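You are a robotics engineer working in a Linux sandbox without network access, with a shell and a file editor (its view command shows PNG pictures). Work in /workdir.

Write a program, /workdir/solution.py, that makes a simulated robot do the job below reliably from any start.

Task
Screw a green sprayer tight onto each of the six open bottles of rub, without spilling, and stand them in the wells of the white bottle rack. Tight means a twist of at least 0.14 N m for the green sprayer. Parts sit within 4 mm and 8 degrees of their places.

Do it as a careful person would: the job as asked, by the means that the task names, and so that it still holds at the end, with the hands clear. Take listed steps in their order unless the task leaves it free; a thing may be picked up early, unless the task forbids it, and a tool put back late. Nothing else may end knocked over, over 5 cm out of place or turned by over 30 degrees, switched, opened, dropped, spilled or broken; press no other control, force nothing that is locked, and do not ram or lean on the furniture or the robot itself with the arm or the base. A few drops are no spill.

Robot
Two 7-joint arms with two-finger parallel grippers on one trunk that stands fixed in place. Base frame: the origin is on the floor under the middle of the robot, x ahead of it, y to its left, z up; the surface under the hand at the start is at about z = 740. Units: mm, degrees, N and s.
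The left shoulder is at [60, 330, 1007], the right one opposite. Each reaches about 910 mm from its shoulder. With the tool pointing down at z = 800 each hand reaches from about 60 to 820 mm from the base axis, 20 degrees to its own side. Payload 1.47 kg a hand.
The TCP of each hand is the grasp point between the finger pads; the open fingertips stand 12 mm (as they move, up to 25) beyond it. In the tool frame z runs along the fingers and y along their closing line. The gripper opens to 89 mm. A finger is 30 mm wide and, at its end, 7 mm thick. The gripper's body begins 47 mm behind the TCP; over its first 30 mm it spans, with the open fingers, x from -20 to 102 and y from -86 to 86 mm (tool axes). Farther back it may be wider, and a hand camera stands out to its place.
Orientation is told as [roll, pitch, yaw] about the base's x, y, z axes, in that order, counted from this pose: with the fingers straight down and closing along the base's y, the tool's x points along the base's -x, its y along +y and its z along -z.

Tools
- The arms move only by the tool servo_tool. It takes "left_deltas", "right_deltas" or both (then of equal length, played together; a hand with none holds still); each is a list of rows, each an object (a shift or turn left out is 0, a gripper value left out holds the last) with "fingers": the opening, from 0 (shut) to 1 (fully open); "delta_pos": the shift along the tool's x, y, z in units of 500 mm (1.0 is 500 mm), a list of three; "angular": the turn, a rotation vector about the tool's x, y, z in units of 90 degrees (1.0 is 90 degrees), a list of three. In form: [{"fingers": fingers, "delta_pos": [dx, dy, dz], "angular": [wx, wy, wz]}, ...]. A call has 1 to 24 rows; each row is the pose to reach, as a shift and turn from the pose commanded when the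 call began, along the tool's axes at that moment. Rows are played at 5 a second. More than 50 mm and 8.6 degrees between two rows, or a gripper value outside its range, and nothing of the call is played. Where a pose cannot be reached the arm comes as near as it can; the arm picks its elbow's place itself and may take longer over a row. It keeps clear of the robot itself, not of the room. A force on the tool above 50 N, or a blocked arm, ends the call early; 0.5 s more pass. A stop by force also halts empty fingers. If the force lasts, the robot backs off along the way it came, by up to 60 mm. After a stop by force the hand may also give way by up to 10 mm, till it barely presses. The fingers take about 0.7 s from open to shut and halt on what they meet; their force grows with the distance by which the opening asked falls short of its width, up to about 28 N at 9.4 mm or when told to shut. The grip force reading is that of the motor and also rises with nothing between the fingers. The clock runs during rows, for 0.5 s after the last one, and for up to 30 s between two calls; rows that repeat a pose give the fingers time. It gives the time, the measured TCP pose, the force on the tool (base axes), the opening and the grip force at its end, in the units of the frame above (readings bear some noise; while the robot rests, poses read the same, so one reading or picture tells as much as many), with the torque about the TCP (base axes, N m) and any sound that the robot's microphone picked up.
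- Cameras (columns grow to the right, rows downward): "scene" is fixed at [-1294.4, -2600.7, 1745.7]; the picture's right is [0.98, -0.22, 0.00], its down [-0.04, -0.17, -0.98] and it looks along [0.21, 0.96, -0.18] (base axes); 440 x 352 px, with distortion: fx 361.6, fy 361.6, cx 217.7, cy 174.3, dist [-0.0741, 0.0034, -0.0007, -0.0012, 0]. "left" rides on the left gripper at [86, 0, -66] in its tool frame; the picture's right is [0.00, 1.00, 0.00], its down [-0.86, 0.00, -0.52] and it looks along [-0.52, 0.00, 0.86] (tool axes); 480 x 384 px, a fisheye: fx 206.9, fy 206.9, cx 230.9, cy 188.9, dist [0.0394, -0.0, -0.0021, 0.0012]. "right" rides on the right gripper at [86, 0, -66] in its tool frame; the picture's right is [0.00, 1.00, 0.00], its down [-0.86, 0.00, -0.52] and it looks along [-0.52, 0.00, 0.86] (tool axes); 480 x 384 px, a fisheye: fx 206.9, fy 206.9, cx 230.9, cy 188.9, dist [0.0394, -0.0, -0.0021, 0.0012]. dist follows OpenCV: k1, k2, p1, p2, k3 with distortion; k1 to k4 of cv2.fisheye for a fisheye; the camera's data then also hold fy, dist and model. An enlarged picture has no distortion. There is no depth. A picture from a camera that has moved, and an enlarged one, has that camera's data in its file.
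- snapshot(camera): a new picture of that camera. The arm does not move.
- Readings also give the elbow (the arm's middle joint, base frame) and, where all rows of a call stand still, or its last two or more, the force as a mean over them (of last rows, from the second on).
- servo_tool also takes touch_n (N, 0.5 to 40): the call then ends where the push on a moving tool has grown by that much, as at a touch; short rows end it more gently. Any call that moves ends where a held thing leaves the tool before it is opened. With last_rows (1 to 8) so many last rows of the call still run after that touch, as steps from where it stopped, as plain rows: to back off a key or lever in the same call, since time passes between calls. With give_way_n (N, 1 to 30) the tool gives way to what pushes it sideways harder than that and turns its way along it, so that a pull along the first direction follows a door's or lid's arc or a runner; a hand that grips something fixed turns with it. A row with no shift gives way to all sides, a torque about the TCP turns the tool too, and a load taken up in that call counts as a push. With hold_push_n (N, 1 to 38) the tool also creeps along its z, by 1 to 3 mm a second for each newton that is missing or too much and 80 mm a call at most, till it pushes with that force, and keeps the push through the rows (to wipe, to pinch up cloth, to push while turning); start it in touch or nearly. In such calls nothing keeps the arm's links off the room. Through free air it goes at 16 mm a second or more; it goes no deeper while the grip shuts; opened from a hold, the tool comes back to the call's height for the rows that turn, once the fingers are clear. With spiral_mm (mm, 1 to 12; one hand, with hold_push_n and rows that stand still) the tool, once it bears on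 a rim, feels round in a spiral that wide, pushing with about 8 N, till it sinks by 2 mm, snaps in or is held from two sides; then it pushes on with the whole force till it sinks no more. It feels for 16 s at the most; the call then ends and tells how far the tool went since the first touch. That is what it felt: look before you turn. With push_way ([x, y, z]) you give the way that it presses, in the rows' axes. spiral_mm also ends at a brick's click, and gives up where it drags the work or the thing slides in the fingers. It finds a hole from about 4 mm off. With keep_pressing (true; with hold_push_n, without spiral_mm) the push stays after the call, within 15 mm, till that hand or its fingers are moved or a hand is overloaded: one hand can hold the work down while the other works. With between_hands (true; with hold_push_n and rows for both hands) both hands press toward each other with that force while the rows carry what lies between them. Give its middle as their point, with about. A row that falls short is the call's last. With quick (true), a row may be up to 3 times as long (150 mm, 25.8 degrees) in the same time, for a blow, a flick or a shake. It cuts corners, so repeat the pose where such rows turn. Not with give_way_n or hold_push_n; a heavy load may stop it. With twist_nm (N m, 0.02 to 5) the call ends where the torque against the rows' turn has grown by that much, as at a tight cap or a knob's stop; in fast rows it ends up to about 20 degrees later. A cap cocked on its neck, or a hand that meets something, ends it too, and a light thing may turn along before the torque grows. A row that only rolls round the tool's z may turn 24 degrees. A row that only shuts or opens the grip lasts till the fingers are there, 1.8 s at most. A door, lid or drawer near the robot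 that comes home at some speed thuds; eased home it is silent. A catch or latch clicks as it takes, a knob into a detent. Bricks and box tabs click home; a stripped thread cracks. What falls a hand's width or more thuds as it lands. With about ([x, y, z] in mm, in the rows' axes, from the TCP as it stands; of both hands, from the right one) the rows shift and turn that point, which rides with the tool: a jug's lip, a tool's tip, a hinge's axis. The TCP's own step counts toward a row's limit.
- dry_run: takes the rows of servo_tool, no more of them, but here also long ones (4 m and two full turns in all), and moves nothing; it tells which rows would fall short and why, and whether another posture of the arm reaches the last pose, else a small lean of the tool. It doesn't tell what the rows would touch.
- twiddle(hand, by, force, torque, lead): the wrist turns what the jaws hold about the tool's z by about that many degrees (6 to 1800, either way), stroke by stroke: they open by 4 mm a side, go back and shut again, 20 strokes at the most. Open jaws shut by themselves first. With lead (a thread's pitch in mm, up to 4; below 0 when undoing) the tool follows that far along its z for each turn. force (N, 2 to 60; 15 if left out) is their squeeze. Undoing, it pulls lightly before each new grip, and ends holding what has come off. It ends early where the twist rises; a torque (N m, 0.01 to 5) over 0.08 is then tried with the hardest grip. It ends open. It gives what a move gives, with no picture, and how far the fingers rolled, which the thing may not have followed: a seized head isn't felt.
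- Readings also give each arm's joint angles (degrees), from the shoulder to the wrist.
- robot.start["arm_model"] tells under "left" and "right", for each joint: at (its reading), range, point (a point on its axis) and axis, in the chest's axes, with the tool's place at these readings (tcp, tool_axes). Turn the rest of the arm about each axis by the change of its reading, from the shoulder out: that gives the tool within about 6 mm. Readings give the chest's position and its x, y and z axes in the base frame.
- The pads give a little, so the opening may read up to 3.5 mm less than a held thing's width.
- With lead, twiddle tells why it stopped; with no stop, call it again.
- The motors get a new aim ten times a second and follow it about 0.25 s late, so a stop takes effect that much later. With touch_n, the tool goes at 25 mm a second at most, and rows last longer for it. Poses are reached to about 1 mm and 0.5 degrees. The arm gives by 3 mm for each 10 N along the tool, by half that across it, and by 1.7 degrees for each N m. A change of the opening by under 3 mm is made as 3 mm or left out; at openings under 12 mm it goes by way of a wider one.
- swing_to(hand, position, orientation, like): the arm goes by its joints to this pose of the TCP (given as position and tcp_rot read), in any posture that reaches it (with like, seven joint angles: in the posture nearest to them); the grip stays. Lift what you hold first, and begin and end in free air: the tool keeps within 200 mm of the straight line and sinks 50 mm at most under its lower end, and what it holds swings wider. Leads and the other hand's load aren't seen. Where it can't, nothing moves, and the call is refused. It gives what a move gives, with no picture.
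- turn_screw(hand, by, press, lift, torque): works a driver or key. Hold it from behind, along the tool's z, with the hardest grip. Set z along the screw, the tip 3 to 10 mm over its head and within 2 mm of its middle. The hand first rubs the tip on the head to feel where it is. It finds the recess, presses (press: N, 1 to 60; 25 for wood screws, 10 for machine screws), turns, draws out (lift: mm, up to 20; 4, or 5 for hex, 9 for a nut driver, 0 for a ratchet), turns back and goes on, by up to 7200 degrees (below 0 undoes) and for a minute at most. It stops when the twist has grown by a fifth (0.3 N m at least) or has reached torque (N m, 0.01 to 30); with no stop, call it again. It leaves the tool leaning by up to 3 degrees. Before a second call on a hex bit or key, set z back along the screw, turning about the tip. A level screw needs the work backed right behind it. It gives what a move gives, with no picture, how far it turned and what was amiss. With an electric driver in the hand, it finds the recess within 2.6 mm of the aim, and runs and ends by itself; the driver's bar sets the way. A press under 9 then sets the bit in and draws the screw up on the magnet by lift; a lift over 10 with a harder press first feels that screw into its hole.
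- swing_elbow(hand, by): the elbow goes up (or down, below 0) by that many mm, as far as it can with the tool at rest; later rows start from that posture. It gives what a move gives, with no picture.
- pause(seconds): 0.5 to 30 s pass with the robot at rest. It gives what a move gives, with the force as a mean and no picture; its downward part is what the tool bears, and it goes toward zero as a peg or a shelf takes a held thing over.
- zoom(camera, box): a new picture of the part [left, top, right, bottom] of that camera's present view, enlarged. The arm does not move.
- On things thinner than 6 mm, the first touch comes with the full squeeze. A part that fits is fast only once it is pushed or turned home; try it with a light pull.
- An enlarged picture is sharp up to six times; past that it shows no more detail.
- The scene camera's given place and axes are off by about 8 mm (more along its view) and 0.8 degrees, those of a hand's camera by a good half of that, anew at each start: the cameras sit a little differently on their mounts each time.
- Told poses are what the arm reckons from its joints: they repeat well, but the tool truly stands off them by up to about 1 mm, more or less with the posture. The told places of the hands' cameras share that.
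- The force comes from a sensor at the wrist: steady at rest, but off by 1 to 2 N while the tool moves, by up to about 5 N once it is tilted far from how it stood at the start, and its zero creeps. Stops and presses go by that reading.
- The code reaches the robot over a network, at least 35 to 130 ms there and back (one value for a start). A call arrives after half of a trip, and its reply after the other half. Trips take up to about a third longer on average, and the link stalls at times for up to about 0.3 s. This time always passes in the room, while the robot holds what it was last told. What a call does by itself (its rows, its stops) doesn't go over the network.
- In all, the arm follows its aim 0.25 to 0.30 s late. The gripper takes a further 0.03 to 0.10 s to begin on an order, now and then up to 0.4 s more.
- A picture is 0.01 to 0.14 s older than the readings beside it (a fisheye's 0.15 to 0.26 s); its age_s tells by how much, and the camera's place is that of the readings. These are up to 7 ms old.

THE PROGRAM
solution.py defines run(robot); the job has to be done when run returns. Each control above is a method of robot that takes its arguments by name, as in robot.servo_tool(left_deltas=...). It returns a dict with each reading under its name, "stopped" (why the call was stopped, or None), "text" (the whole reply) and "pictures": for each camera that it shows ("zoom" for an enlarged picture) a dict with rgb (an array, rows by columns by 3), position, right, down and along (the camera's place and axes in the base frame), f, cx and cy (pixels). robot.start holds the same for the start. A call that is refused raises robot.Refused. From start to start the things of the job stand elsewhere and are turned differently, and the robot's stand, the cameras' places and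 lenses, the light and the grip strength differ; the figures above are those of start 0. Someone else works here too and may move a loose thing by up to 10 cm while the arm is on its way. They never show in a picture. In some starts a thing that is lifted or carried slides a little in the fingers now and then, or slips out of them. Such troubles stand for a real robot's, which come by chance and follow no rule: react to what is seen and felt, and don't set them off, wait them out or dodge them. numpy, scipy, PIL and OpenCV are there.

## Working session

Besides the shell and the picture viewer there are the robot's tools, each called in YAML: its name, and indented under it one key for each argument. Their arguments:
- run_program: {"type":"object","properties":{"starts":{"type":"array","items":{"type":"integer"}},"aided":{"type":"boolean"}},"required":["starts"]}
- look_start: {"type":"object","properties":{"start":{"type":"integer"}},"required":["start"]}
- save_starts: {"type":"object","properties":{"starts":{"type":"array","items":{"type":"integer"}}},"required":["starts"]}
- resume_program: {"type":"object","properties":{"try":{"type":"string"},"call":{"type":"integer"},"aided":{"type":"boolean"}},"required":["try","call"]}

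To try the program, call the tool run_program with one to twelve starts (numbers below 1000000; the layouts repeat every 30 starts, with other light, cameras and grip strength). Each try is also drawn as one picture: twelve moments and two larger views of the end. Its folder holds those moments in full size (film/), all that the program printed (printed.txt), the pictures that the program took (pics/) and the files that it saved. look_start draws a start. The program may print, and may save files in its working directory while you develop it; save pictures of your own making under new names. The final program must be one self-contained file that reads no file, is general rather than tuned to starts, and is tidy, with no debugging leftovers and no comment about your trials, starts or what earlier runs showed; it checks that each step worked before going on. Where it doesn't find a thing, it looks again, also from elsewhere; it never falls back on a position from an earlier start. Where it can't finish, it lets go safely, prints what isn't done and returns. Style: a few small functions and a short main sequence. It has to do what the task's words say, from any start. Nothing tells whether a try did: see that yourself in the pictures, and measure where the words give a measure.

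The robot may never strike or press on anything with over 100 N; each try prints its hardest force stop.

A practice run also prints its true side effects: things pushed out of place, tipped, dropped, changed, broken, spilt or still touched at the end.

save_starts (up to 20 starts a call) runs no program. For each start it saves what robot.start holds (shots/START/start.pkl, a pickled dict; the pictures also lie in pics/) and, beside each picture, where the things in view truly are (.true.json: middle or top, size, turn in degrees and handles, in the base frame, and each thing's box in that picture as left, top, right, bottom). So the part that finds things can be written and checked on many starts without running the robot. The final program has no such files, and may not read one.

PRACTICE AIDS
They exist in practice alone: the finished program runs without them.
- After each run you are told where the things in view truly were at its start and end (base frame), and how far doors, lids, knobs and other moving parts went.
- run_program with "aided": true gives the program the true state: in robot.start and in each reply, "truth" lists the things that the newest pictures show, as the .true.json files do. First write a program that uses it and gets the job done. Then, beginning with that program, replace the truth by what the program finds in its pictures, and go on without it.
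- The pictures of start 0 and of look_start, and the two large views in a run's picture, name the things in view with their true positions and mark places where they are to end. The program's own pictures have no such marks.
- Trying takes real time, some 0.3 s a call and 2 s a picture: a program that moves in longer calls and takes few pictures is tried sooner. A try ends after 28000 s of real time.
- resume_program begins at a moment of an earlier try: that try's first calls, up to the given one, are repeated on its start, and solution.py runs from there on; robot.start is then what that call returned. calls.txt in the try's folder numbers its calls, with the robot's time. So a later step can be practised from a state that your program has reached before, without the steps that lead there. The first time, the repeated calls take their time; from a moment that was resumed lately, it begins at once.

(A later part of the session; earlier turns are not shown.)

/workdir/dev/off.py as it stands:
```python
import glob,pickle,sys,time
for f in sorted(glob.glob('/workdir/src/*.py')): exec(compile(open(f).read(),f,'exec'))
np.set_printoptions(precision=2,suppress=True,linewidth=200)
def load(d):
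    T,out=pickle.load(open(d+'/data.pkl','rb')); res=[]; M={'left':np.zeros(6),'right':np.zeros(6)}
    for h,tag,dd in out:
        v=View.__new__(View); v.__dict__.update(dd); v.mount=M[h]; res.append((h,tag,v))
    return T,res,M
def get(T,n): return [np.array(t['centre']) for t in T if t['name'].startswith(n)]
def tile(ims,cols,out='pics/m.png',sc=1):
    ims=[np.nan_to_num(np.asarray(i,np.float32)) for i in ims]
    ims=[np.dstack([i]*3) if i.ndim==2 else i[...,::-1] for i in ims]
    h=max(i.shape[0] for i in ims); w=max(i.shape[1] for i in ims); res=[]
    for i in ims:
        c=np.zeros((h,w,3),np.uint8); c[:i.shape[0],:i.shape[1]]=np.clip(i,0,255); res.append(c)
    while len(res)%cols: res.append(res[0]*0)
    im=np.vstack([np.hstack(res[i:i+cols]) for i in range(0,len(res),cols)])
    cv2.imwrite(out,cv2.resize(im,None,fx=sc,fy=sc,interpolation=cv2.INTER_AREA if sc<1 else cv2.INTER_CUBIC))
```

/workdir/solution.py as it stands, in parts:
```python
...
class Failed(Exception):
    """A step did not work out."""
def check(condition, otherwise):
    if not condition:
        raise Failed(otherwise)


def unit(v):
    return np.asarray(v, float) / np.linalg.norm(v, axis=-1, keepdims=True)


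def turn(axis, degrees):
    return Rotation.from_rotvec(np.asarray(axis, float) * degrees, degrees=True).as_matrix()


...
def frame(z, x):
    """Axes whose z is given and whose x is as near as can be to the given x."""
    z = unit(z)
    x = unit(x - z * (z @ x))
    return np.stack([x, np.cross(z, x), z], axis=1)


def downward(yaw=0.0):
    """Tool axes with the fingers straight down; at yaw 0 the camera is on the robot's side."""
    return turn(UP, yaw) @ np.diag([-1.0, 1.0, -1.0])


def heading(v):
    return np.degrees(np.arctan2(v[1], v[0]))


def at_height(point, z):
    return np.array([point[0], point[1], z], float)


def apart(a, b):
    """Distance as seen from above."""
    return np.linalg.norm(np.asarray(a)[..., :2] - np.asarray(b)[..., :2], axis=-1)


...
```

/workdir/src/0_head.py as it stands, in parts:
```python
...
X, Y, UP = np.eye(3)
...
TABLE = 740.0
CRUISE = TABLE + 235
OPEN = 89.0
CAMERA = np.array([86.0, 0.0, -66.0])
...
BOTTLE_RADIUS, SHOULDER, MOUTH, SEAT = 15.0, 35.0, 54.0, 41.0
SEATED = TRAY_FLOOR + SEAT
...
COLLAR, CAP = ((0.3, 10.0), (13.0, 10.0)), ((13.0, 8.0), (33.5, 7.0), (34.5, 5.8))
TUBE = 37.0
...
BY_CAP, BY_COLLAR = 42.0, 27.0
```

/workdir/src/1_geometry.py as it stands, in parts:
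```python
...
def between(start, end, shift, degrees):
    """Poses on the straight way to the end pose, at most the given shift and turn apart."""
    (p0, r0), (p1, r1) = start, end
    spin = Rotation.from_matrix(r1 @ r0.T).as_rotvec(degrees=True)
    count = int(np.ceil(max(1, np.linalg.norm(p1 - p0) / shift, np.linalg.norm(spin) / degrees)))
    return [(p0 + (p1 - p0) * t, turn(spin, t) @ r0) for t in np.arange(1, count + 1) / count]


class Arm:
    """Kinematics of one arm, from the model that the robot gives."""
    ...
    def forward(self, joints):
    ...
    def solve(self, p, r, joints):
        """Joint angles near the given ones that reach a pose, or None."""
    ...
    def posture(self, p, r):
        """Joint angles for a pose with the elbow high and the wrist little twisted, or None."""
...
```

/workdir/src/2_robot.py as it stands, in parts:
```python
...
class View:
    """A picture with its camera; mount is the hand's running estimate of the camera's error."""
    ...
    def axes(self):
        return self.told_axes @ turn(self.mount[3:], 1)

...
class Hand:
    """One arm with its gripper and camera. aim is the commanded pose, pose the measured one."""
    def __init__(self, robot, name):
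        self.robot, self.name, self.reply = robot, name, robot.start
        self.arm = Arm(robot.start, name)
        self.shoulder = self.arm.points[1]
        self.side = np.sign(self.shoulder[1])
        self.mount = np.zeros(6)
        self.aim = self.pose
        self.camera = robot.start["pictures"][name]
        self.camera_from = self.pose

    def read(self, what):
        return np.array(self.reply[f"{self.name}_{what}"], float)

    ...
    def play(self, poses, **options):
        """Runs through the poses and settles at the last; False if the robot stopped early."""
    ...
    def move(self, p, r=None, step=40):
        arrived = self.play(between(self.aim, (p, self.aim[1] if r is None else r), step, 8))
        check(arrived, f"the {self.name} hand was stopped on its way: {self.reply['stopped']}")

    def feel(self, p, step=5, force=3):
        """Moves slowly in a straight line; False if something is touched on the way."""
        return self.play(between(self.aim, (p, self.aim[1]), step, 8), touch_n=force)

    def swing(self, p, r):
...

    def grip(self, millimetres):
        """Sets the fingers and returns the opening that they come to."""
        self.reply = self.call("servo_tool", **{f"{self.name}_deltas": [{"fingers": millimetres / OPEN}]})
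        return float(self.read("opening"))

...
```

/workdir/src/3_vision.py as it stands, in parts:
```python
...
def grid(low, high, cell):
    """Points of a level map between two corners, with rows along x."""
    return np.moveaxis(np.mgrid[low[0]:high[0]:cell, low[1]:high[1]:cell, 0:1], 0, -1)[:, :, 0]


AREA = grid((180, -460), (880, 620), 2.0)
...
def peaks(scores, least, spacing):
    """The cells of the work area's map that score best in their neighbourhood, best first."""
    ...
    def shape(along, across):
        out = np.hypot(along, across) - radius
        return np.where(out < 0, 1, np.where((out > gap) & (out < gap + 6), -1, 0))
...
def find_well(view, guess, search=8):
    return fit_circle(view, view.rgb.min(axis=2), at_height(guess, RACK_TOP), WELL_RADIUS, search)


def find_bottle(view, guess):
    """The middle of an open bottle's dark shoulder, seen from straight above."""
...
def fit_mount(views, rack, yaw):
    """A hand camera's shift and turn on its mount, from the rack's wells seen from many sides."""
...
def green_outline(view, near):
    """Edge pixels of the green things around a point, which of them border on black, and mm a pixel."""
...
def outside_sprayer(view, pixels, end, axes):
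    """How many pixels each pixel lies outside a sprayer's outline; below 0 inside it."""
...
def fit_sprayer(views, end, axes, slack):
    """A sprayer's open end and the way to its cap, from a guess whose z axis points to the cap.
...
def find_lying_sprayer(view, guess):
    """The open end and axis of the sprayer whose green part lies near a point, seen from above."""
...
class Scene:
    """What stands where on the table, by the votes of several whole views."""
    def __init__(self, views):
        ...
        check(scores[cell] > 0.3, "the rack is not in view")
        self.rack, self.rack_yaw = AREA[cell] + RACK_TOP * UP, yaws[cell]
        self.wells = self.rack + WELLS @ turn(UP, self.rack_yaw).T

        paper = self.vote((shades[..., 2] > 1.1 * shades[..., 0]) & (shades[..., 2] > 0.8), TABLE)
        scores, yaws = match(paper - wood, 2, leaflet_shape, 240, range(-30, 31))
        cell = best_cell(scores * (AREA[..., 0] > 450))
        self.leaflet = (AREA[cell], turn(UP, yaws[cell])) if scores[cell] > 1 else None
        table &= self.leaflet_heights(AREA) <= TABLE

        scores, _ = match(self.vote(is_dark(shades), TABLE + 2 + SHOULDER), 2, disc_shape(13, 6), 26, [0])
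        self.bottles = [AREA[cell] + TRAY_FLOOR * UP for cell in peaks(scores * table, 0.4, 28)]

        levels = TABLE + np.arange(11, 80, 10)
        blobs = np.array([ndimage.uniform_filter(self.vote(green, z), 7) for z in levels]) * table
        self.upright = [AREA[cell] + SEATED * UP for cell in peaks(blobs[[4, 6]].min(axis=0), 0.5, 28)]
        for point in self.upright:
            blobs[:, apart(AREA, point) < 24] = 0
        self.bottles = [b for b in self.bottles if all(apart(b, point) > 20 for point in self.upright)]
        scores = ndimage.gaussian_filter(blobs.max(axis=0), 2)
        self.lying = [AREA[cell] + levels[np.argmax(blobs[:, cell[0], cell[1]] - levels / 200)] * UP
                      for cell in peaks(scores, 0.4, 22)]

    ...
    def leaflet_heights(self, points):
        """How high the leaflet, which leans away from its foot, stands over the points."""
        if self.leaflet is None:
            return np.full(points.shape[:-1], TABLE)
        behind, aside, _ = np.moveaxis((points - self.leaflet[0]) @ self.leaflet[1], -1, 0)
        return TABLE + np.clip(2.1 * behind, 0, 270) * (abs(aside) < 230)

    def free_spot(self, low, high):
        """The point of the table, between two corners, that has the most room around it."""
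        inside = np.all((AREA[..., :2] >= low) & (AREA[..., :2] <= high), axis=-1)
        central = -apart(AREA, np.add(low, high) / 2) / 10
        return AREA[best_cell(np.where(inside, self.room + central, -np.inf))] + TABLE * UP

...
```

View /workdir/pics/m.png

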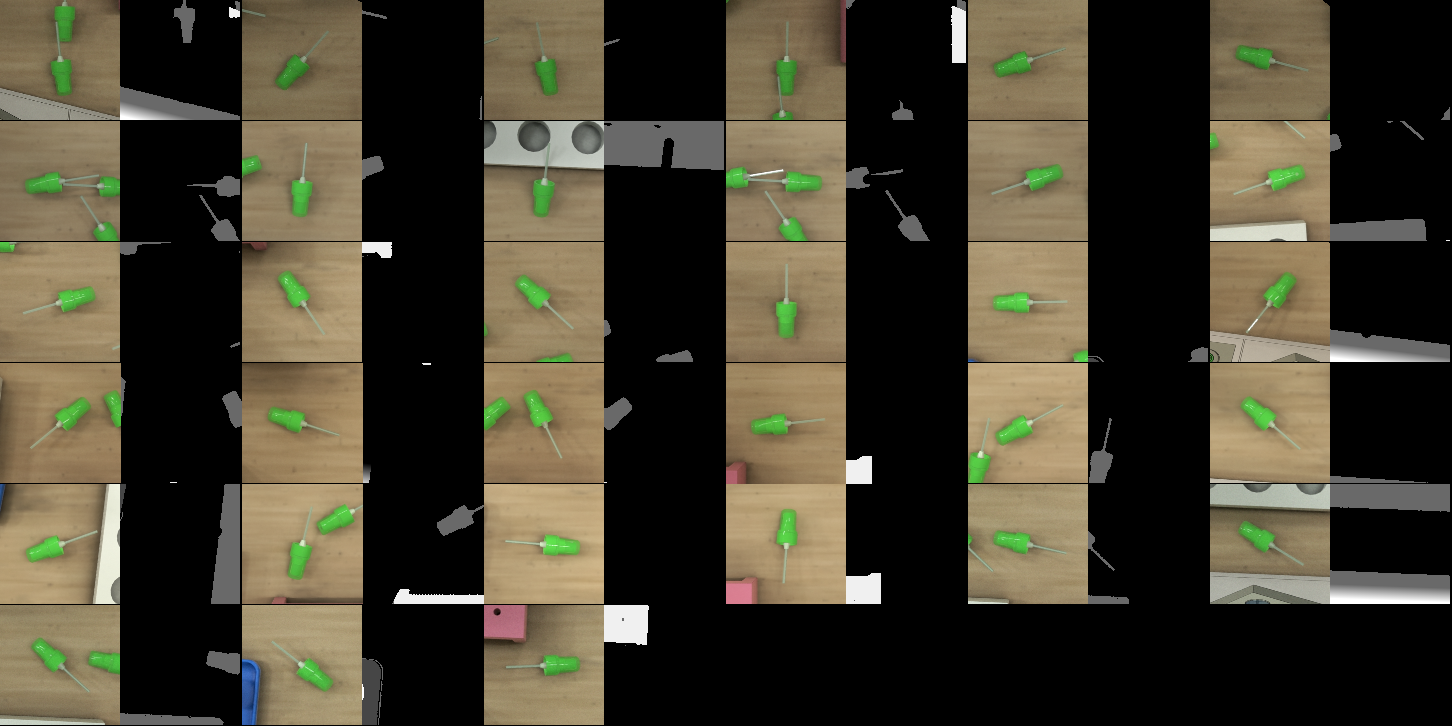

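```bash
cd /workdir && python3 - <<'E'
s=open('src/3_vision.py').read()
s=s.replace("table &= self.leaflet_heights(AREA) <= TABLE","covered = table & (wood < 0.5) & (self.leaflet_heights(AREA) <= TABLE)")
s=s.replace("peaks(scores * table, 0.4, 28)","peaks(scores * covered, 0.4, 28)").replace("for z in levels]) * table","for z in levels])")
s=s.replace("peaks(blobs[[4, 6]].min(axis=0), 0.5, 28)","peaks(blobs[[4, 6]].min(axis=0) * covered, 0.5, 28)")
s=s.replace("scores = ndimage.gaussian_filter(blobs.max(axis=0), 2)","scores = ndimage.gaussian_filter(blobs.max(axis=0), 2) * covered")
open('src/3_vision.py','w').write(s)
s=open('src/2_robot.py').read()
s=s.replace('''    def grip(self''','''    def spare_reach(self, p, r):
        return 700 - np.linalg.norm(p - 245 * r[:, 2] - self.shoulder)

    def within_reach(self, p, r):
        """The point itself, or the nearest one toward the shoulder that the arm reaches with ease."""
        inward = unit(at_height(self.shoulder - p, 0))
        while self.spare_reach(p, r) < 0 and apart(p, self.shoulder) > 300:
            p = p + 2 * inward
        return p

    def facing(self, point, beside):
        """Top-down tool axes with the camera turned so far clockwise from the shoulder's side."""
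        return downward(heading(point - self.shoulder) - beside)

    def rise(self):
        p, r = self.aim
        if p[2] < CRUISE:
            self.move(self.within_reach(at_height(p, CRUISE), r))

    def travel(self, p, r):
        """Goes to a pose by way of a height that clears everything on the table."""
        self.rise()
        self.swing(self.within_reach(at_height(p, max(p[2], CRUISE)), r), r)
        if np.linalg.norm(self.aim[0] - p) > 0.1:
            self.move(p, r)

    def park(self):
        self.travel(np.array([330, 400 * self.side, TABLE + 290]), downward(-30))

    def holds(self, width):
        return abs(self.read("opening") - width) < 2.5

    def grip(self''')
s+='''
'''
s=s.rstrip()+'''

    def look_down(self, point, radius, r, z):
        """An enlarged view of a point from as straight above it as the arm reaches."""
        self.travel(self.within_reach(at_height(point - r @ CAMERA, z), r), r)
        return self.look(point, radius)


'''
s=s.replace('''        self.aim = self.pose
        self.move(p, r)
''','''        self.aim = self.pose
        check(np.linalg.norm(self.aim[0] - p) < 8, f"the {self.name} arm was stopped: {self.reply['stopped']}")
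        self.aim = (p, r)
''')
open('src/2_robot.py','w').write(s)
E
cat > src/4_skills.py <<'E'
# ---------------------------------------------------------------- looking around


def survey(left, right):
    """Looks over the whole table with both hands; they end parked."""
    views = []
    for hand, (outer, inner) in ((right, (-260, -60)), (left, (340, 100))):
        for x, y, yaw in ((420, outer, -15), (420, inner, 0), (590, inner, 180), (590, outer, 180)):
            hand.travel(np.array([x, y, TABLE + 290]), downward(yaw))
            views.append(hand.look())
        hand.park()
    return Scene(views)


def calibrate(hand, scene):
    """Finds how the camera sits on the hand by looking at the rack from all round."""
    over, views = hand.within_reach(at_height(scene.rack, CRUISE + 100), downward()), []
    for yaw, lean in ((0, 0 * X), (-90, 0 * X), (180, 25 * X), (180, 0 * X), (180, -25 * X),
                      (90, 0 * X), (90, -25 * Y)):
        pose = at_height(over, TABLE + 190), turn(lean, 1) @ downward(yaw * hand.side)
        (hand.swing if views else hand.travel)(*pose)
        views.append(hand.look(scene.rack, 110))
    hand.park()
    for _ in range(2):
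        hand.mount[:], good = fit_mount(views, scene.rack, scene.rack_yaw)
    check(good, f"the {hand.name} camera's views of the rack don't agree")


# ---------------------------------------------------------------- picking up


def gripper_underside(opening):
    """Points on the gripper's outline, in tool axes."""
    finger = [(0, 25), (3, 25), (7, 25), (10, 12), (13.5, 12), (17, -21), (28, -30), (39, -39), (50, -47)]
    points = [(x, side * (opening / 2 + y), z) for x in range(-15, 16, 3) for y, z in finger for side in (-1, 1)]
    points += [(x, y, -44) for x in (-20, 25) for y in range(-54, 55, 9)]
    points += [(x, y, z) for x, z in ((-58, -76), (50, -55), (80, -58), (113, -58)) for y in (-14, 0, 14)]
    return np.array(points)


def grasp_pose(end, axis, along, opening, pitch, roll, flip):
    """The pose that takes a lying sprayer across its axis, the fingertips just clear of the ground."""
    ground = min(end[2] - 11, end[2] + 34 * axis[2] - 7)
    ground = TABLE if ground < TABLE + 5 else ground
    r = turn(axis, roll) @ frame(-UP, -flip * axis) @ turn(Y, pitch)
    p = end + along * axis
    lowest = (p + gripper_underside(opening) @ r.T)[:, 2].min()
    return p - r[:, 2] * (lowest - ground - 2.5) / r[2, 2], r


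def best_grasp(hand, near, heights, end, axis, choices):
    """Of the grasps within reach, the plainest that leaves the most room; with that room in mm."""
    swollen = [cv2.dilate(np.float32(heights), cv2.getStructuringElement(cv2.MORPH_ELLIPSE, (size, size)))
               for size in (1, 3, 5, 7, 9)]
    ranked = []
    for grasp in choices:
        p, r = grasp_pose(end, axis, *grasp)
        if hand.spare_reach(p, r) > 0:
            points = p + gripper_underside(grasp[1]) @ r.T
            row, column = np.clip(np.round(points - near[0, 0])[:, :2].astype(int), 0, len(near) - 1).T
            room = sum(np.all(points[:, 2] > top[row, column]) for top in swollen) - 1
            along, opening, pitch, roll, _ = grasp
            ranked.append((room + opening / 4 - abs(along) / 8 - (abs(pitch) + abs(roll)) / 12, room, grasp))
    _, room, grasp = max(ranked, key=lambda entry: (entry[1] >= 0, entry[0]), default=(0, -1, None))
    return grasp, room


def pick_up(hand, scene, guess):
    """Takes a lying sprayer. Returns its open end and axis in tool axes, and whether it can be handed on."""
    above = hand.look_down(guess, 90, hand.facing(guess, 180), CRUISE)
    end, axis = find_lying_sprayer(above, guess)
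    near = grid(end - 150, end + 150, 1.0)
    heights = scene.heights(above, near, end, axis)
    grasp, room = best_grasp(hand, near, heights, end, axis, HANDY_GRASPS if hand.name == "left" else [])
    handy = room >= 1
    if not handy:
        grasp, room = best_grasp(hand, near, heights, end, axis, ANY_GRASPS)
    check(room >= 0, "there is no room for the fingers beside a sprayer")

    p, r = grasp_pose(end, axis, *grasp)
    hand.travel(p - 85 * r[:, 2], r)
    hand.grip(grasp[1])
    end, axis = fit_sprayer([above, hand.look(end + 15 * axis, 40)], end, frame(axis, UP), (4, 1, 1, 2, 5))
    p, r = grasp_pose(end, axis, *grasp)
    hand.move(p - 50 * r[:, 2], r)
    hand.feel(p)
    check(np.linalg.norm(hand.pose[0] - p) < 3, "the fingers met something beside the sprayer")
    p, r = hand.aim
    check(13 < hand.grip(0) < 23, "the fingers missed the sprayer")
    hand.move(p - 85 * r[:, 2], step=15)
    return (end - p) @ r * (1, 0, 1), unit(axis @ r * (1, 0, 1)), handy


def put_down(hand, spot, r):
    """Sets what the hand holds on the table, by feel, and lets go."""
    hand.travel(at_height(spot, TABLE + 110), r)
    hand.feel(at_height(spot, TABLE + 20))
    hand.grip(hand.read("opening") + 14)
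    hand.rise()


# ---------------------------------------------------------------- from hand to hand


def present(left, station, end, axis):
    """Holds a sprayer, given in tool axes, upright at the station with the hand level beside it."""
    r = frame(UP, -Y) @ frame(axis, UP).T
    left.travel(station - r @ end, r)


def measure_upright(right, guess):
    """The open end and axis of an upright sprayer, from two sides. The hand stays over it, open."""
    right.grip(OPEN)
    views = []
    for beside in (STROKE_FROM + STROKE, STROKE_FROM):
        r = right.facing(guess, beside)
        right.move(guess + 65 * UP + 30 * r[:, 0], r)
        views.append(right.look(guess + 15 * UP, 40))
    return fit_sprayer(views, guess, np.eye(3), (5, 5, 5, 6, 6))


def take_upright(right, end, axis, height, r):
    """Closes the hand from above on a measured sprayer, with the tool axes r if it were truly upright."""
    r = frame(axis, X) @ r
    right.move(end + 65 * axis, r)
    right.grip(30)
    check(right.feel(end + height * axis), "the fingers met something on their way onto the sprayer")
    right.grip(0)
    check(right.holds(16 if height > 35 else 20), "the fingers missed the sprayer")


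def withdraw(left):
    left.grip(left.read("opening") + 20)
    p, r = left.aim
    left.move(p - 60 * r[:, 2], step=20)
    left.move(p + 220 * Y)


def hang(right):
    """How far under the TCP the open end of the sprayer in the hand is now."""
    p, r = right.pose
    height = BY_CAP if right.holds(16) else BY_COLLAR
    check(right.holds(16) or right.holds(20), "the sprayer slipped out of the fingers")
    end = p - height * UP
    end, _ = fit_sprayer([right.look(end + 10 * UP, 35)], end, np.eye(3), (0.3, 0.3, 6, 1, 1))
    return p[2] - end[2]


# ---------------------------------------------------------------- screwing


def insert(right, guess):
    """Leads the tube of the held sprayer into a bottle until the collar rests on the thread."""
    foot = find_bottle(right.look_down(guess + SHOULDER * UP, 40, right.facing(guess, 105), TABLE + 200), guess)
    right.move(at_height(foot, TABLE + 200), right.facing(foot, STROKE_FROM))
    height = hang(right)
    right.move(foot + (MOUTH + TUBE + 8 + height) * UP)
    right.feel(foot + (SEAT - 8 + height) * UP)
    end = right.pose[0] - height * UP
    check(SEAT - 3 < end[2] - foot[2] < SEAT + 8, "the sprayer did not come to rest on the thread")
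    return end


def run_down(right, end):
    """Turns a sprayer down its thread, pressing on it so that the bottle stays put."""
    p, r = right.aim
    for _ in range(8):
        right.grip(0)
        right.move(p - 5 * UP, step=3)
        right.move(p - 6 * UP, turn(UP, -STROKE) @ r)
        right.grip(28)
        right.move(p, r)
        p = p - 0.4 * UP


def clamp(left, right, station):
    """Brings the bottle that hangs from the right hand to the station, where the left hand takes its body."""
    r = frame(-Y, -UP)
    left.travel(station + 220 * Y - 24 * UP, r)
    left.grip(50)
    right.rise()
    right.move(station + BY_COLLAR * UP, right.facing(station, STROKE_FROM))
    right.move(station + hang(right) * UP)
    left.move(station + 50 * Y - 24 * UP)
    check(left.feel(station + 8 * Y - 24 * UP), "the left hand met something on its way to the bottle")
    left.grip(0)
    check(left.holds(29), "no bottle came along with the sprayer")


def tighten(right, end, axis):
    """Turns the sprayer on the clamped bottle until the wrist reads a twist well over the one asked."""
    for _ in range(6):
        take_upright(right, end, axis, BY_COLLAR, right.facing(end, STROKE_FROM))
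        (p, r), free = right.aim, right.read("moment") @ axis
        for turned in range(6, STROKE, 6):
            right.play([(p, turn(axis, -turned) @ r)])
            if right.read("moment") @ axis - free > TWIST:
                right.grip(30)
                return
        right.grip(30)
    raise Failed("the sprayer does not come tight")


# ---------------------------------------------------------------- into the rack


def well_axes(right, well):
    """Tool axes for standing a bottle in a well: top-down, or leaning for a far one."""
    p, r = at_height(well, SEATED + BY_COLLAR), right.facing(well, 105)
    if right.spare_reach(p + 60 * UP, r) > 15:
        return r
    leaning = [right.facing(well, 180) @ turn(Y, lean) for lean in range(20, 50, 5)]
    return next((r for r in leaning if right.spare_reach(p + 60 * UP, r) > 0), leaning[-1])


def stand_in_well(right, guess, r):
    view = right.look_down(guess, 40, r, TABLE + 200)
    well = find_well(view, guess)
    check(well is not None, "the well is not where it was seen")
    right.move(right.within_reach(at_height(well, TABLE + 200), r))
    height = hang(right) + SEAT
    right.move(well + (70 + height) * UP)
    right.move(well + (8 + height) * UP, step=20)
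    right.feel(at_height(well, TABLE - 2 + height), step=3)
    check(right.pose[0][2] - height < TABLE + 9, "the bottle did not go into its well")
    right.grip(30)
    right.move(right.aim[0] + 60 * UP, step=20)


E
cat > src/5_main.py <<'E'
# ---------------------------------------------------------------- the job


def cap_one_bottle(left, right, scene):
    station = at_height(scene.free_spot((380, 0), (480, 160)), CRUISE)
    guess = min(scene.lying, key=lambda point: apart(point, left.shoulder))
    hand = left if apart(guess, left.shoulder) < 740 else right
    end, axis, handy = pick_up(hand, scene, guess)
    if not handy:
        r = hand.aim[1]
        put_down(hand, scene.free_spot((360, -40), (520, 200)), turn(UP, 90 - heading(r @ axis)) @ r)
        hand.park()
        return
    present(left, station, end, axis)
    right.travel(station + 100 * UP, right.facing(station, STROKE_FROM + STROKE))
    end, axis = measure_upright(right, station)
    take_upright(right, end, axis, BY_CAP, right.facing(end, STROKE_FROM))
    withdraw(left)
    end = insert(right, scene.bottles[0])
    run_down(right, end)
    end, axis = measure_upright(right, end - 4 * UP)
    take_upright(right, end, UP, BY_COLLAR, right.facing(end, STROKE_FROM))
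    clamp(left, right, station)
    end, axis = measure_upright(right, station)
    tighten(right, end, axis)
    well = max((w for w in scene.wells if all(apart(w, point) > 20 for point in scene.upright)),
               key=lambda w: apart(w, right.shoulder))
    r = well_axes(right, well)
    take_upright(right, end, axis, BY_COLLAR + (2 if r[2, 2] > -0.99 else 0), r)
    withdraw(left)
    left.park()
    stand_in_well(right, well, r)
    right.park()


def run(robot):
    left, right = Hand(robot, "left"), Hand(robot, "right")
    for hand in (left, right):
        hand.move(at_height(hand.aim[0], TABLE + 290))
        hand.park()
    scene = survey(left, right)
    for hand in (left, right):
        calibrate(hand, scene)
    scene = Scene(scene.views)
    for _ in range(8):
        if not scene.lying:
            break
        cap_one_bottle(left, right, scene)
        for hand in (left, right):
            hand.grip(OPEN)
        scene = survey(left, right)
E
python3 - <<'E'
s=open('/workdir/src/0_head.py').read().rstrip()+'''

# Grasps of a lying sprayer: (shift toward the cap, opening, pitch, roll, -1 with the camera on the cap's side).
HANDY_GRASPS = list(product((-2, -5, -8), (24, 27, 30), (-10, -5, 0, 5, 10), (-12, -6, 0, 6, 12), (1,)))
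ANY_GRASPS = list(product((-8, -2, 6, 16, 26), (24, 27, 30), (-30, -20, -10, 0, 10, 20, 30), (-12, 0, 12), (1, -1)))
# Where a turning stroke begins (as for Hand.facing), how far it goes, and the twist to stop at (N m).
STROKE_FROM, STROKE, TWIST = 15, 110, 0.24


'''
open('/workdir/src/0_head.py','w').write(s)
E
cat > dev/debug.py <<'E'


# ---- development logging
import pickle, functools, traceback
np.set_printoptions(precision=1,suppress=True,linewidth=200)
DBG=dict(n=0,truth=[],t=0,views=[],depth=0,calls=0)
def _f(x):
    if isinstance(x,np.ndarray): return (str(np.round(x,3).tolist()) if x.ndim==1 and abs(x).max()<=1.001 else str(x)) if x.ndim==1 else 'M'
    if isinstance(x,(tuple,list)): return '('+','.join(_f(k) for k in x[:8])+')'
    if isinstance(x,(float,np.floating)): return '%.2f'%x
    if isinstance(x,Hand): return x.name
    if isinstance(x,View): return 'v%d'%getattr(x,'n',-1)
    if isinstance(x,Scene): return 'Scene(rack %s b%d lying %s up %s)'%(x.rack[:2],len(x.bottles),[k.astype(int).tolist() for k in x.lying],[k[:2].astype(int).tolist() for k in x.upright])
    return str(x)[:40]
def _near(p,name):
    c=[t for t in DBG['truth'] if name in t['name'] and 'holder' not in t['name']]
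    if not c: return ''
    t=min(c,key=lambda t:apart(t['centre'],p)+.2*abs(t['centre'][2]-p[2])); return ' | true %s tilt %s'%(t['centre'],t.get('tilt'))
_call=Hand.call
def call(self,control,**a):
    o=_call(self,control,**a); DBG['calls']+=1; DBG['t']=o.get('time',DBG['t'])
    if isinstance(o.get('truth'),list) and o.get('pictures'): DBG['truth']=o['truth']
    snd=[l for l in o['text'].split('\n') if 'sound' in l.lower() or 'heard' in l.lower() or 'microphone' in l.lower()]
    if o.get('stopped') or snd or a.get('touch_n'): print('      c%d'%DBG['calls'],self.name,control,'stop:',(o.get('stopped') or '')[:90],snd or '',o[self.name+'_position'],'F',o[self.name+'_ft_force'],'op',o[self.name+'_opening'])
    if DBG.get('verbose') and control=='servo_tool': print('      c%d'%DBG['calls'],self.name,o[self.name+'_position'],'F',o[self.name+'_ft_force'],'M',o[self.name+'_moment'],'op',o[self.name+'_opening'],'oMz',o[('left' if self.name=='right' else 'right')+'_moment'][2])
    return o
Hand.call=call
_look=Hand.look
def look(self,*a):
    v=_look(self,*a); v.n=DBG['calls']
    d=dict(v.__dict__); d['rgb']=d['rgb'].astype(np.uint8); d['mount']=d['mount'].copy(); d['truth']=DBG['truth']; DBG['views'].append(d); return v
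Hand.look=look
def _wrap(name,truth=None,args=False,verbose=False):
    f=globals()[name]
    @functools.wraps(f)
    def g(*a,**k):
        c0=DBG['calls']; old=DBG.get('verbose'); DBG['verbose']=verbose or old
        try: r=f(*a,**k)
        except Failed as e:
            print('  !! c%d-%d t%d %s%s failed: %s'%(c0,DBG['calls'],DBG['t'],name,_f([x for x in a if not isinstance(x,Scene)]),e)); raise
        finally: DBG['verbose']=old
        p=r[0] if isinstance(r,tuple) else r
        print('  c%d-%d t%d %s%s -> %s%s'%(c0,DBG['calls'],DBG['t'],name,_f([x for x in a if not isinstance(x,Scene)]) if args else '',_f(r),_near(p,truth) if truth and p is not None else '')); return r
    globals()[name]=g
for _n in ('survey','calibrate','best_grasp','pick_up','put_down','hang','insert','clamp','stand_in_well','take_upright','present','unscrew'):
    if _n in globals(): _wrap(_n)
_wrap('fit_sprayer','green'); _wrap('find_bottle','bottle of'); _wrap('tighten',verbose=True); _wrap('run_down',verbose=VERBOSE)
_run=run
def run(robot):
    try: _run(robot)
    except Exception: traceback.print_exc(limit=-3,file=__import__('sys').stdout)
    finally: pickle.dump(DBG['views'],open('views.pkl','wb'))
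E
cat > build.sh <<'E'
#!/bin/sh
# build.sh [debug|verbose]
cd /workdir; cat src/*.py > solution.py
if [ -n "$1" ]; then echo "VERBOSE=$([ "$1" = verbose ] && echo True || echo False)" >> solution.py; [ -n "$2" ] && cat $2 >> solution.py; cat dev/debug.py >> solution.py; fi
python3 -c "import solution" && wc -l solution.py
E
chmod +x build.sh; ./build.sh verbose
df -h /workdir | tail -1
```

```text
888 solution.py
/dev/vda        252G  2.3G   79G   3% /
```

run_program:
  starts: [3]
  aided: true

```text
start 3: the program ran to its end; ended at 158 s after 89 calls; force stops 0; side effects: cap sprayer is still touched; picture: runs/016_start3/film.png
truly, at the start (base frame, mm): white bottle rack middle [530.0, 43.0, 750.0], turned -89.0 degrees; open bottle of rub middle [441.0, -167.0, 771.0], turned -46.0 degrees; open bottle of rub middle [501.0, -170.0, 771.0], turned 1.0 degrees; open bottle of rub middle [561.0, -173.0, 771.0], turned 48.0 degrees; open bottle of rub middle [444.0, -109.0, 771.0], turned 95.0 degrees; open bottle of rub middle [504.0, -112.0, 771.0], turned 142.0 degrees; open bottle of rub middle [564.0, -115.0, 771.0], turned -171.0 degrees; green sprayer middle [472.0, 274.0, 752.0], turned 102.0 degrees; green sprayer middle [423.0, 139.0, 752.0], turned 163.0 degrees; green sprayer middle [434.0, 2.0, 752.0], turned 51.0 degrees; green sprayer middle [663.0, 329.0, 752.0], turned 74.0 degrees; green sprayer middle [564.0, 362.0, 752.0], turned -139.0 degrees; green sprayer middle [646.0, 48.0, 752.0], turned 31.0 degrees; pink sprayer holder middle [555.0, 245.0, 764.0], turned -90.0 degrees; small blue tray middle [502.0, -141.0, 747.0], turned -93.0 degrees; capping leaflet middle [784.0, 24.0, 873.0], turned -82.0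 degrees
truly, at the end (base frame, mm): white bottle rack middle [530.0, 43.0, 750.0], turned -89.0 degrees; open bottle of rub middle [441.0, -167.0, 771.0], turned -46.0 degrees; open bottle of rub middle [501.0, -170.0, 771.0], turned 1.0 degrees; open bottle of rub middle [561.0, -173.0, 771.0], turned 48.0 degrees; open bottle of rub middle [444.0, -109.0, 771.0], turned 95.0 degrees; open bottle of rub middle [504.0, -112.0, 771.0], turned 142.0 degrees; open bottle of rub middle [563.0, -115.0, 771.0], turned -171.0 degrees; green sprayer middle [472.0, 274.0, 752.0], turned 102.0 degrees; green sprayer middle [562.0, -114.0, 796.0], turned 50.0 degrees; green sprayer middle [434.0, 2.0, 752.0], turned 51.0 degrees; green sprayer middle [663.0, 329.0, 752.0], turned 74.0 degrees; green sprayer middle [564.0, 362.0, 752.0], turned -139.0 degrees; green sprayer middle [646.0, 48.0, 752.0], turned 31.0 degrees; small blue tray middle [502.0, -141.0, 747.0], turned -93.0 degrees; capping leaflet middle [784.0, 24.0, 873.0], turned -82.0 degrees; pink sprayer holder middle [555.0, 245.0, 764.0], turned -90.0 degrees
  c4-22 t42 survey -> Scene(rack [532.  46.] b6 lying [[458, 274, 751], [660, 42, 751], [446, 14, 751], [656, 344, 751], [420, 156, 751], [550, 368, 761]] up [])
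  c22-39 t73 calibrate -> None
  c39-56 t101 calibrate -> None
  c58-58 t107 fit_sprayer -> ([423.8 142.  752.3],[-0.245, 0.963, -0.11]) | true [423.0, 139.0, 752.0] tilt 97
  c58-58 t107 best_grasp -> ((-2,30,0,0,1),4)
  c62-62 t112 fit_sprayer -> ([423.7 141.9 750. ],[-0.243, 0.967, -0.077]) | true [423.0, 139.0, 752.0] tilt 97
      c64 left servo_tool stop:   [424.0, 139.2, 767.6] F [-0.3, -0.3, 0.2] op 30.1
  c56-66 t119 pick_up -> ([-2.  -0.  17.5],[-0.997, 0.0, 0.077],True)
  c66-69 t126 present -> None
  c75-75 t136 fit_sprayer -> ([380.   74.2 974. ],[-0.029, -0.063, 0.998]) | true [380.0, 73.0, 973.0] tilt 3
      c78 right servo_tool stop:   [378.6, 71.5, 1015.8] F [-0.2, -0.2, 0.2] op 30.1
  c75-79 t141 take_upright -> None
  c85-85 t149 find_bottle -> [ 563.  -113.7  744. ] | true [564.0, -115.0, 771.0] tilt 0
  c87-87 t153 fit_sprayer -> ([ 563.2 -113.7  896.9],[0.005, 0.003, 1.0]) | true [562.0, -114.0, 897.0] tilt 2
  c86-87 t153 hang -> 42.90
      c89 right servo_tool stop: stopped in row 12 (right hand): the force on the tool changed by as much as was asked; the  [562.9, -113.7, 838.8] F [-0.1, -0.2, 0.7] op 16.3
  !! c82-89 t157 insert(right,[ 564. -114.  744.]) failed: the sprayer did not come to rest on the thread
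Traceback (most recent call last):
  File "solution.py", line 874, in g
    try: r=f(*a,**k)
           ~^^^^^^^^
  File "solution.py", line 715, in insert
    check(SEAT - 3 < end[2] - foot[2] < SEAT + 8, "the sprayer did not come to rest on the thread")
    ~~~~~^^^^^^^^^^^^^^^^^^^^^^^^^^^^^^^^^^^^^^^^^^^^^^^^^^^^^^^^^^^^^^^^^^^^^^^^^^^^^^^^^^^^^^^^^^
  File "solution.py", line 52, in check
    raise Failed(otherwise)
<run_path>.Failed: the sprayer did not come to rest on the thread
```

```bash
cd /workdir && cat >> dev/off.py <<'E'
def views(d):
    out={}
    for dd in pickle.load(open(f'runs/{d}/views.pkl','rb')):
        v=View.__new__(View); v.__dict__.update(dd); v.rgb=v.rgb.astype(np.float32); out[v.n]=v
    return out
def overlay(v,e,ax):
    im=v.rgb.copy(); px=np.indices(im.shape[:2]).reshape(2,-1).T[:,::-1]
    dd=outside_sprayer(v,px,np.array(e,float),frame(np.array(ax,float),np.array([1,.3,.2]))).reshape(im.shape[:2]); im[abs(dd)<.6]=(255,0,0); return im
E
cat > t3.py <<'E'
exec(open('dev/off.py').read())
V=views('016_start3'); print(list(V)[-8:])
e,a=[380,74.2,974],[-0.029, -0.063, 0.998]
tile([overlay(V[73],e,a),overlay(V[75],e,a),overlay(V[87],[563.2,-113.7,896.9],UP)],3)
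for sl in ((5,5,5,6,6),(5,5,5,6,.5)): print(fit_sprayer([V[73],V[75]],np.array([380,74,975.]),np.eye(3),sl))
print(fit_sprayer([V[87]],np.array([563,-113.7,897.]),np.eye(3),(3,3,.3,5,5)))
E
python3 t3.py
```

```text
[52, 54, 58, 62, 73, 75, 85, 87]
(array([380.03,  74.18, 973.99]), array([-0.03, -0.06,  1.  ]))
(array([379.56,  74.06, 974.01]), array([-0.01, -0.06,  1.  ]))
(array([ 562.12, -113.52,  897.14]), array([ 0.05, -0.01,  1.  ]))
```

View /workdir/pics/m.png

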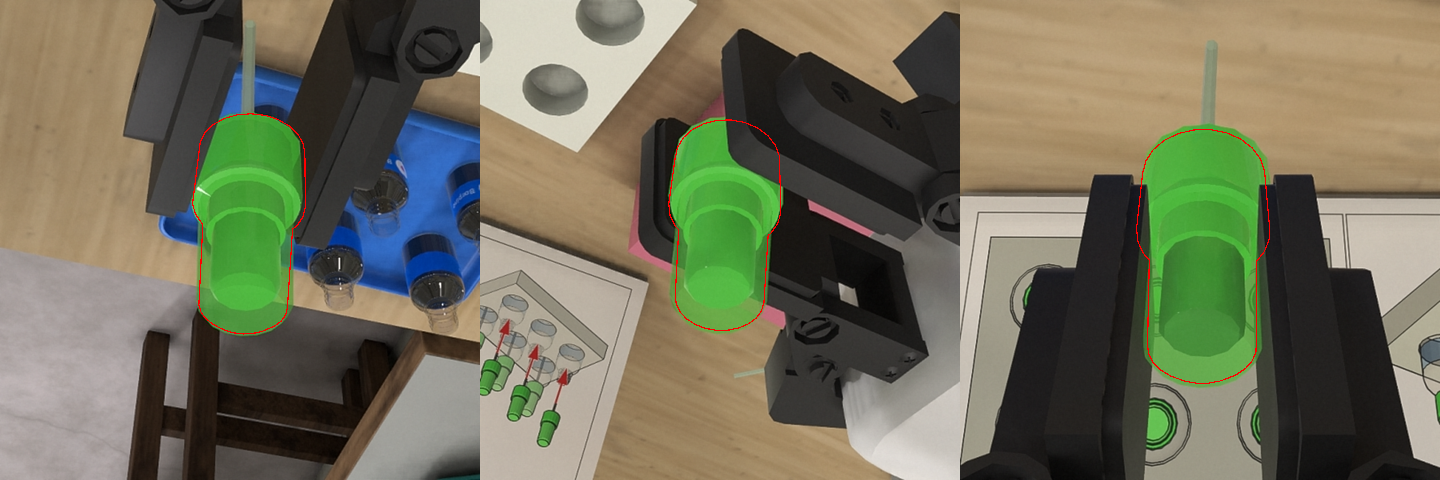

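```bash
cd /workdir && cat > t3.py <<'E'
exec(open('dev/off.py').read())
V=views('016_start3')
sets=[([73,75],np.array([380,74,974.]),np.eye(3)),([58,62],np.array([423.7,141.9,750.]),frame(np.array([-0.243, 0.967, -0.1]),UP))]
O=[[(V[k],*green_outline(V[k],e+15*a[:,2])) for k in ks] for ks,e,a in sets]
def res(x):
    global COLLAR,CAP
    COLLAR=((0,x[0]),(x[1],x[0])); CAP=((x[1],x[2]),(x[4],x[3])); out=[]
    for j,(ks,e,a) in enumerate(sets):
        y=x[5+5*j:10+5*j]
        for v,px,hid,sc in O[j]:
            off=outside_sprayer(v,px,e+a@y[:3],a@turn([*y[3:5],0],1))*sc+.5*sc
            out.append(np.where(hid,np.maximum(off,0),off))
    return np.concatenate(out)
x=np.r_[10,13,8,7.2,34.5,0,0,0,3.5,0,np.zeros(5)]
for w in (1,.3): f=least_squares(res,x,loss='cauchy',f_scale=w); x=f.x
print(x,np.median(abs(f.fun)))
E
python3 t3.py
```

```text
[10.31 12.02  8.59  7.45 33.33 -0.33 -0.03  0.26  3.09 -0.83  0.72 -0.37  0.71  0.   -2.96] 0.14235136810191712
```

```bash
cd /workdir && python3 - <<'E'
import re
s=open('src/0_head.py').read()
s=re.sub(r'COLLAR, CAP = .*','COLLAR, CAP = ((0.4, 10.2), (12.5, 10.2)), ((12.5, 8.5), (33.8, 7.4))',s)
open('src/0_head.py','w').write(s)
s=open('src/4_skills.py').read()
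a=s.index('def measure_upright'); b=s.index('def take_upright')
s=s[:a]+'''def measure_upright(right, guess, r, lean):
    """The open end and axis of an upright sprayer that may lean so far about x and y, from two sides.

    The hand ends over it, open, with the tool axes r.
    """
    right.grip(OPEN)
    views = []
    for axes in (turn(UP, -90) @ r, r):
        right.move(guess + 65 * UP + 30 * axes[:, 0], axes)
        views.append(right.look(guess + 15 * UP, 40))
    return fit_sprayer(views, guess, np.eye(3), (5, 5, 5, *lean))


'''+s[b:]
a=s.index('    right.feel(foot + (SEAT - 8'); b=s.index('def run_down')
s=s[:a]+'''    for x, y in NUDGES:
        under = foot + right.aim[1] @ (x, y, -height)
        right.move(under + (MOUTH + 3) * UP if (x, y) != (0, 0) else right.aim[0])
        right.feel(under + (SEAT - 8) * UP)
        end = right.pose[0] - height * UP
        if end[2] - foot[2] < SEAT + 8:
            break
        check(end[2] - foot[2] < MOUTH + 3, "the tube did not go into the bottle")
        right.move(right.aim[0] + 5 * UP)
    check(SEAT - 3 < end[2] - foot[2] < SEAT + 8, "the sprayer did not come to rest on the thread")
    return end


'''+s[b:]
open('src/4_skills.py','w').write(s)
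s=open('src/0_head.py').read().rstrip()+'''
# Small shifts along the tool's x and y to try when a part comes down on a rim.
NUDGES = ((0, 0), (1.6, 0), (-1.6, 0), (0, 1.6), (0, -1.6), (3, 0), (-3, 0), (2, 2), (-2, -2), (2, -2), (-2, 2))


'''
open('src/0_head.py','w').write(s)
s=open('src/5_main.py').read()
s=s.replace('''right.travel(station + 100 * UP, right.facing(station, STROKE_FROM + STROKE))
    end, axis = measure_upright(right, station)
    take_upright(right, end, axis, BY_CAP, right.facing(end, STROKE_FROM))''','''right.travel(station + 100 * UP, downward(-90))
    end, axis = measure_upright(right, station, downward(), (6, 0.5))
    take_upright(right, end, axis, BY_CAP, downward())''')
s=s.replace("measure_upright(right, end - 4 * UP)","measure_upright(right, end - 4 * UP, right.facing(end, STROKE_FROM), (2, 2))")
s=s.replace("measure_upright(right, station)\n","measure_upright(right, station, downward(), (2, 0.5))\n")
open('src/5_main.py','w').write(s)
E
./build.sh verbose
```

```text
899 solution.py
```

run_program:
  starts: [3]
  aided: true

```text
start 3: the program ran to its end; ended at 122 s after 68 calls; force stops 0; side effects: cap sprayer is still touched; picture: runs/017_start3/film.png
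truly, at the start (base frame, mm): white bottle rack middle [530.0, 43.0, 750.0], turned -89.0 degrees; open bottle of rub middle [441.0, -167.0, 771.0], turned -46.0 degrees; open bottle of rub middle [501.0, -170.0, 771.0], turned 1.0 degrees; open bottle of rub middle [561.0, -173.0, 771.0], turned 48.0 degrees; open bottle of rub middle [444.0, -109.0, 771.0], turned 95.0 degrees; open bottle of rub middle [504.0, -112.0, 771.0], turned 142.0 degrees; open bottle of rub middle [564.0, -115.0, 771.0], turned -171.0 degrees; green sprayer middle [472.0, 274.0, 752.0], turned 102.0 degrees; green sprayer middle [423.0, 139.0, 752.0], turned 163.0 degrees; green sprayer middle [434.0, 2.0, 752.0], turned 51.0 degrees; green sprayer middle [663.0, 329.0, 752.0], turned 74.0 degrees; green sprayer middle [564.0, 362.0, 752.0], turned -139.0 degrees; green sprayer middle [646.0, 48.0, 752.0], turned 31.0 degrees; pink sprayer holder middle [555.0, 245.0, 764.0], turned -90.0 degrees; small blue tray middle [502.0, -141.0, 747.0], turned -93.0 degrees; capping leaflet middle [784.0, 24.0, 873.0], turned -82.0 degrees
truly, at the end (base frame, mm): white bottle rack middle [530.0, 43.0, 750.0], turned -89.0 degrees; open bottle of rub middle [441.0, -167.0, 771.0], turned -46.0 degrees; open bottle of rub middle [501.0, -170.0, 771.0], turned 1.0 degrees; open bottle of rub middle [561.0, -173.0, 771.0], turned 48.0 degrees; open bottle of rub middle [444.0, -109.0, 771.0], turned 95.0 degrees; open bottle of rub middle [504.0, -112.0, 771.0], turned 142.0 degrees; open bottle of rub middle [564.0, -115.0, 771.0], turned -171.0 degrees; green sprayer middle [472.0, 274.0, 752.0], turned 102.0 degrees; green sprayer middle [424.0, 140.0, 960.0], turned 165.0 degrees; green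 sprayer middle [434.0, 2.0, 752.0], turned 51.0 degrees; green sprayer middle [663.0, 329.0, 752.0], turned 74.0 degrees; green sprayer middle [564.0, 362.0, 752.0], turned -139.0 degrees; green sprayer middle [646.0, 48.0, 752.0], turned 31.0 degrees; pink sprayer holder middle [555.0, 245.0, 764.0], turned -90.0 degrees; small blue tray middle [502.0, -141.0, 747.0], turned -93.0 degrees; capping leaflet middle [784.0, 24.0, 873.0], turned -82.0 degrees
  c4-22 t43 survey -> Scene(rack [530.  46.] b6 lying [[458, 274, 751], [446, 16, 751], [660, 42, 751], [656, 344, 751], [418, 158, 751], [550, 368, 761]] up [])
  c22-39 t74 calibrate -> None
  c39-56 t102 calibrate -> None
  c58-58 t108 fit_sprayer -> ([423.7 142.  752.3],[-0.248, 0.961, -0.123]) | true [423.0, 139.0, 752.0] tilt 97
  c58-58 t108 best_grasp -> ((-2,30,0,0,1),4)
  c62-62 t113 fit_sprayer -> ([423.7 142.  750.1],[-0.248, 0.961, -0.12]) | true [423.0, 139.0, 752.0] tilt 97
      c64 left servo_tool stop:   [424.2, 140.0, 768.2] F [-0.4, 0.1, 0.0] op 30.1
  c56-66 t120 pick_up -> ([-2.  -0.  17.4],[-0.993, -0.0, 0.12],True)
  !! c66-67 t122 present(left,[380.  74. 975.],[-2.  -0.  17.4],[-0.993, -0.0, 0.12]) failed: the left hand's swing_to was refused: it found no way there; nothing moved
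Traceback (most recent call last):
  File "solution.py", line 204, in call
    return getattr(self.robot, control)(**arguments)
           ~~~~~~~~~~~~~~~~~~~~~~~~~~~~^^^^^^^^^^^^^
Refused: it found no way there; nothing moved

During handling of the above exception, another exception occurred:

Traceback (most recent call last):
  File "solution.py", line 234, in swing
    self.reply = self.call("swing_to", hand=self.name, position=p.tolist(),
                 ~~~~~~~~~^^^^^^^^^^^^^^^^^^^^^^^^^^^^^^^^^^^^^^^^^^^^^^^^^
  File "solution.py", line 868, in call
    o=_call(self,control,**a); DBG['calls']+=1; DBG['t']=o.get('time',DBG['t'])
  File "solution.py", line 206, in call
    raise Failed(f"the {self.name} hand's {control} was refused: {refusal}")
<run_path>.Failed: the left hand's swing_to was refused: it found no way there; nothing moved
```

```bash
cd /workdir && tail -3 runs/017_start3/calls.txt | cut -c1-600; cat > t3.py <<'E'
exec(open('dev/off.py').read())
st=pickle.load(open('shots/3/start.pkl','rb')); a=Arm(st,'left')
r1=frame(UP,-Y)@frame(unit([-.993,0,.12]),UP).T
for S in ((380,74,975),(480,0,975),(380,160,975)):
  p1=np.array(S,float)-r1@[-2,0,17.4]; q1=a.posture(p1,r1); print('goal',q1.round())
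  for yaw in (104,0,-90,180):
    q0=a.posture(np.array([424,140,975.]),downward(yaw)); P=np.array([a.forward(q0+(q1-q0)*t)[0] for t in np.linspace(0,1,11)])
    low=min((a.forward(q0+(q1-q0)*t)[0]+gripper_underside(20)@a.forward(q0+(q1-q0)*t)[1].T)[:,2].min() for t in np.linspace(0,1,11))
    print('  ',yaw,q0.round(),'min z',P[:,2].min().round(),'low',low.round(),'dev',np.linalg.norm(P-np.linspace(P[0],P[-1],11),axis=1).max().round())
  q=a.posture(p1,downward(-90))
  for p,r in between((p1,downward(-90)),(p1,r1),40,16):
    q=a.solve(p,r,q); print('      ',None if q is None else q.round(),end='')
    if q is None: break
  print()
E
python3 t3.py
```

```text
65 118.5 s servo_tool
66 120.5 s servo_tool
67 122.2 s servo_tool
goal [ 27.   7. -30. 151.  91. 101.  24.]
   104 [ 35. -11.  -7. 128.  -1.  64. -47.] min z 910.0 low 845.0 dev 116.0
   0 [  46.  -12.  -17.  128.   -4.   64. -149.] min z 910.0 low 849.0 dev 120.0
   -90 [ 22. -11.   5. 128.   1.  64. 117.] min z 912.0 low 843.0 dev 112.0
   180 [ 41. -12. -12. 128.  -3.  64.  30.] min z 910.0 low 840.0 dev 118.0
       [ 46. -20. -13. 138.   9.  54. 118.]       [ 48. -24. -21. 144.  22.  47. 104.]       [ 53. -27. -31. 149.  37.  43.  89.]       [ 60. -30. -43. 152.  52.  43.  71.]       [ 68. -30. -57. 153.  65.  48.  54.]       [ 80. -29. -76. 153.  74.  58.  38.]       [  98.  -31. -100.  151.   78.   70.   26.]
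goal [ 26.  21. -18. 130. 104.  97.  31.]
   104 [ 35. -11.  -7. 128.  -1.  64. -47.] min z 923.0 low 850.0 dev 117.0
   0 [  46.  -12.  -17.  128.   -4.   64. -149.] min z 922.0 low 852.0 dev 119.0
   -90 [ 22. -11.   5. 128.   1.  64. 117.] min z 927.0 low 851.0 dev 113.0
   180 [ 41. -12. -12. 128.  -3.  64.  30.] min z 923.0 low 850.0 dev 118.0
       [ 36.   5.  -4. 113.  15.  55. 115.]       [ 33.   2.  -5. 120.  33.  49.  99.]       [ 31.   1.  -6. 125.  53.  49.  80.]       [ 28.   2.  -8. 128.  72.  55.  63.]       [ 25.   5. -10. 130.  86.  66.  49.]       [ 22.  12. -11. 131.  96.  80.  38.]       [ 19.  20. -11. 130. 103.  95.  30.]
goal [ 20.  11. -39. 147.  78. 110.  23.]
   104 [ 35. -11.  -7. 128.  -1.  64. -47.] min z 905.0 low 839.0 dev 112.0
   0 [  46.  -12.  -17.  128.   -4.   64. -149.] min z 904.0 low 845.0 dev 115.0
   -90 [ 22. -11.   5. 128.   1.  64. 117.] min z 907.0 low 839.0 dev 108.0
   180 [ 41. -12. -12. 128.  -3.  64.  30.] min z 904.0 low 835.0 dev 114.0
       [ 17. -26.   1. 143.  16.  60. 100.]       [ 19. -28.  -8. 147.  28.  58.  88.]       [ 22. -28. -18. 149.  40.  59.  74.]       [ 25. -25. -28. 151.  51.  64.  61.]       [ 28. -18. -38. 151.  61.  73.  47.]       [ 31.  -6. -47. 149.  70.  90.  34.]       [ 31.  13. -51. 147.  79. 113.  22.]
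```

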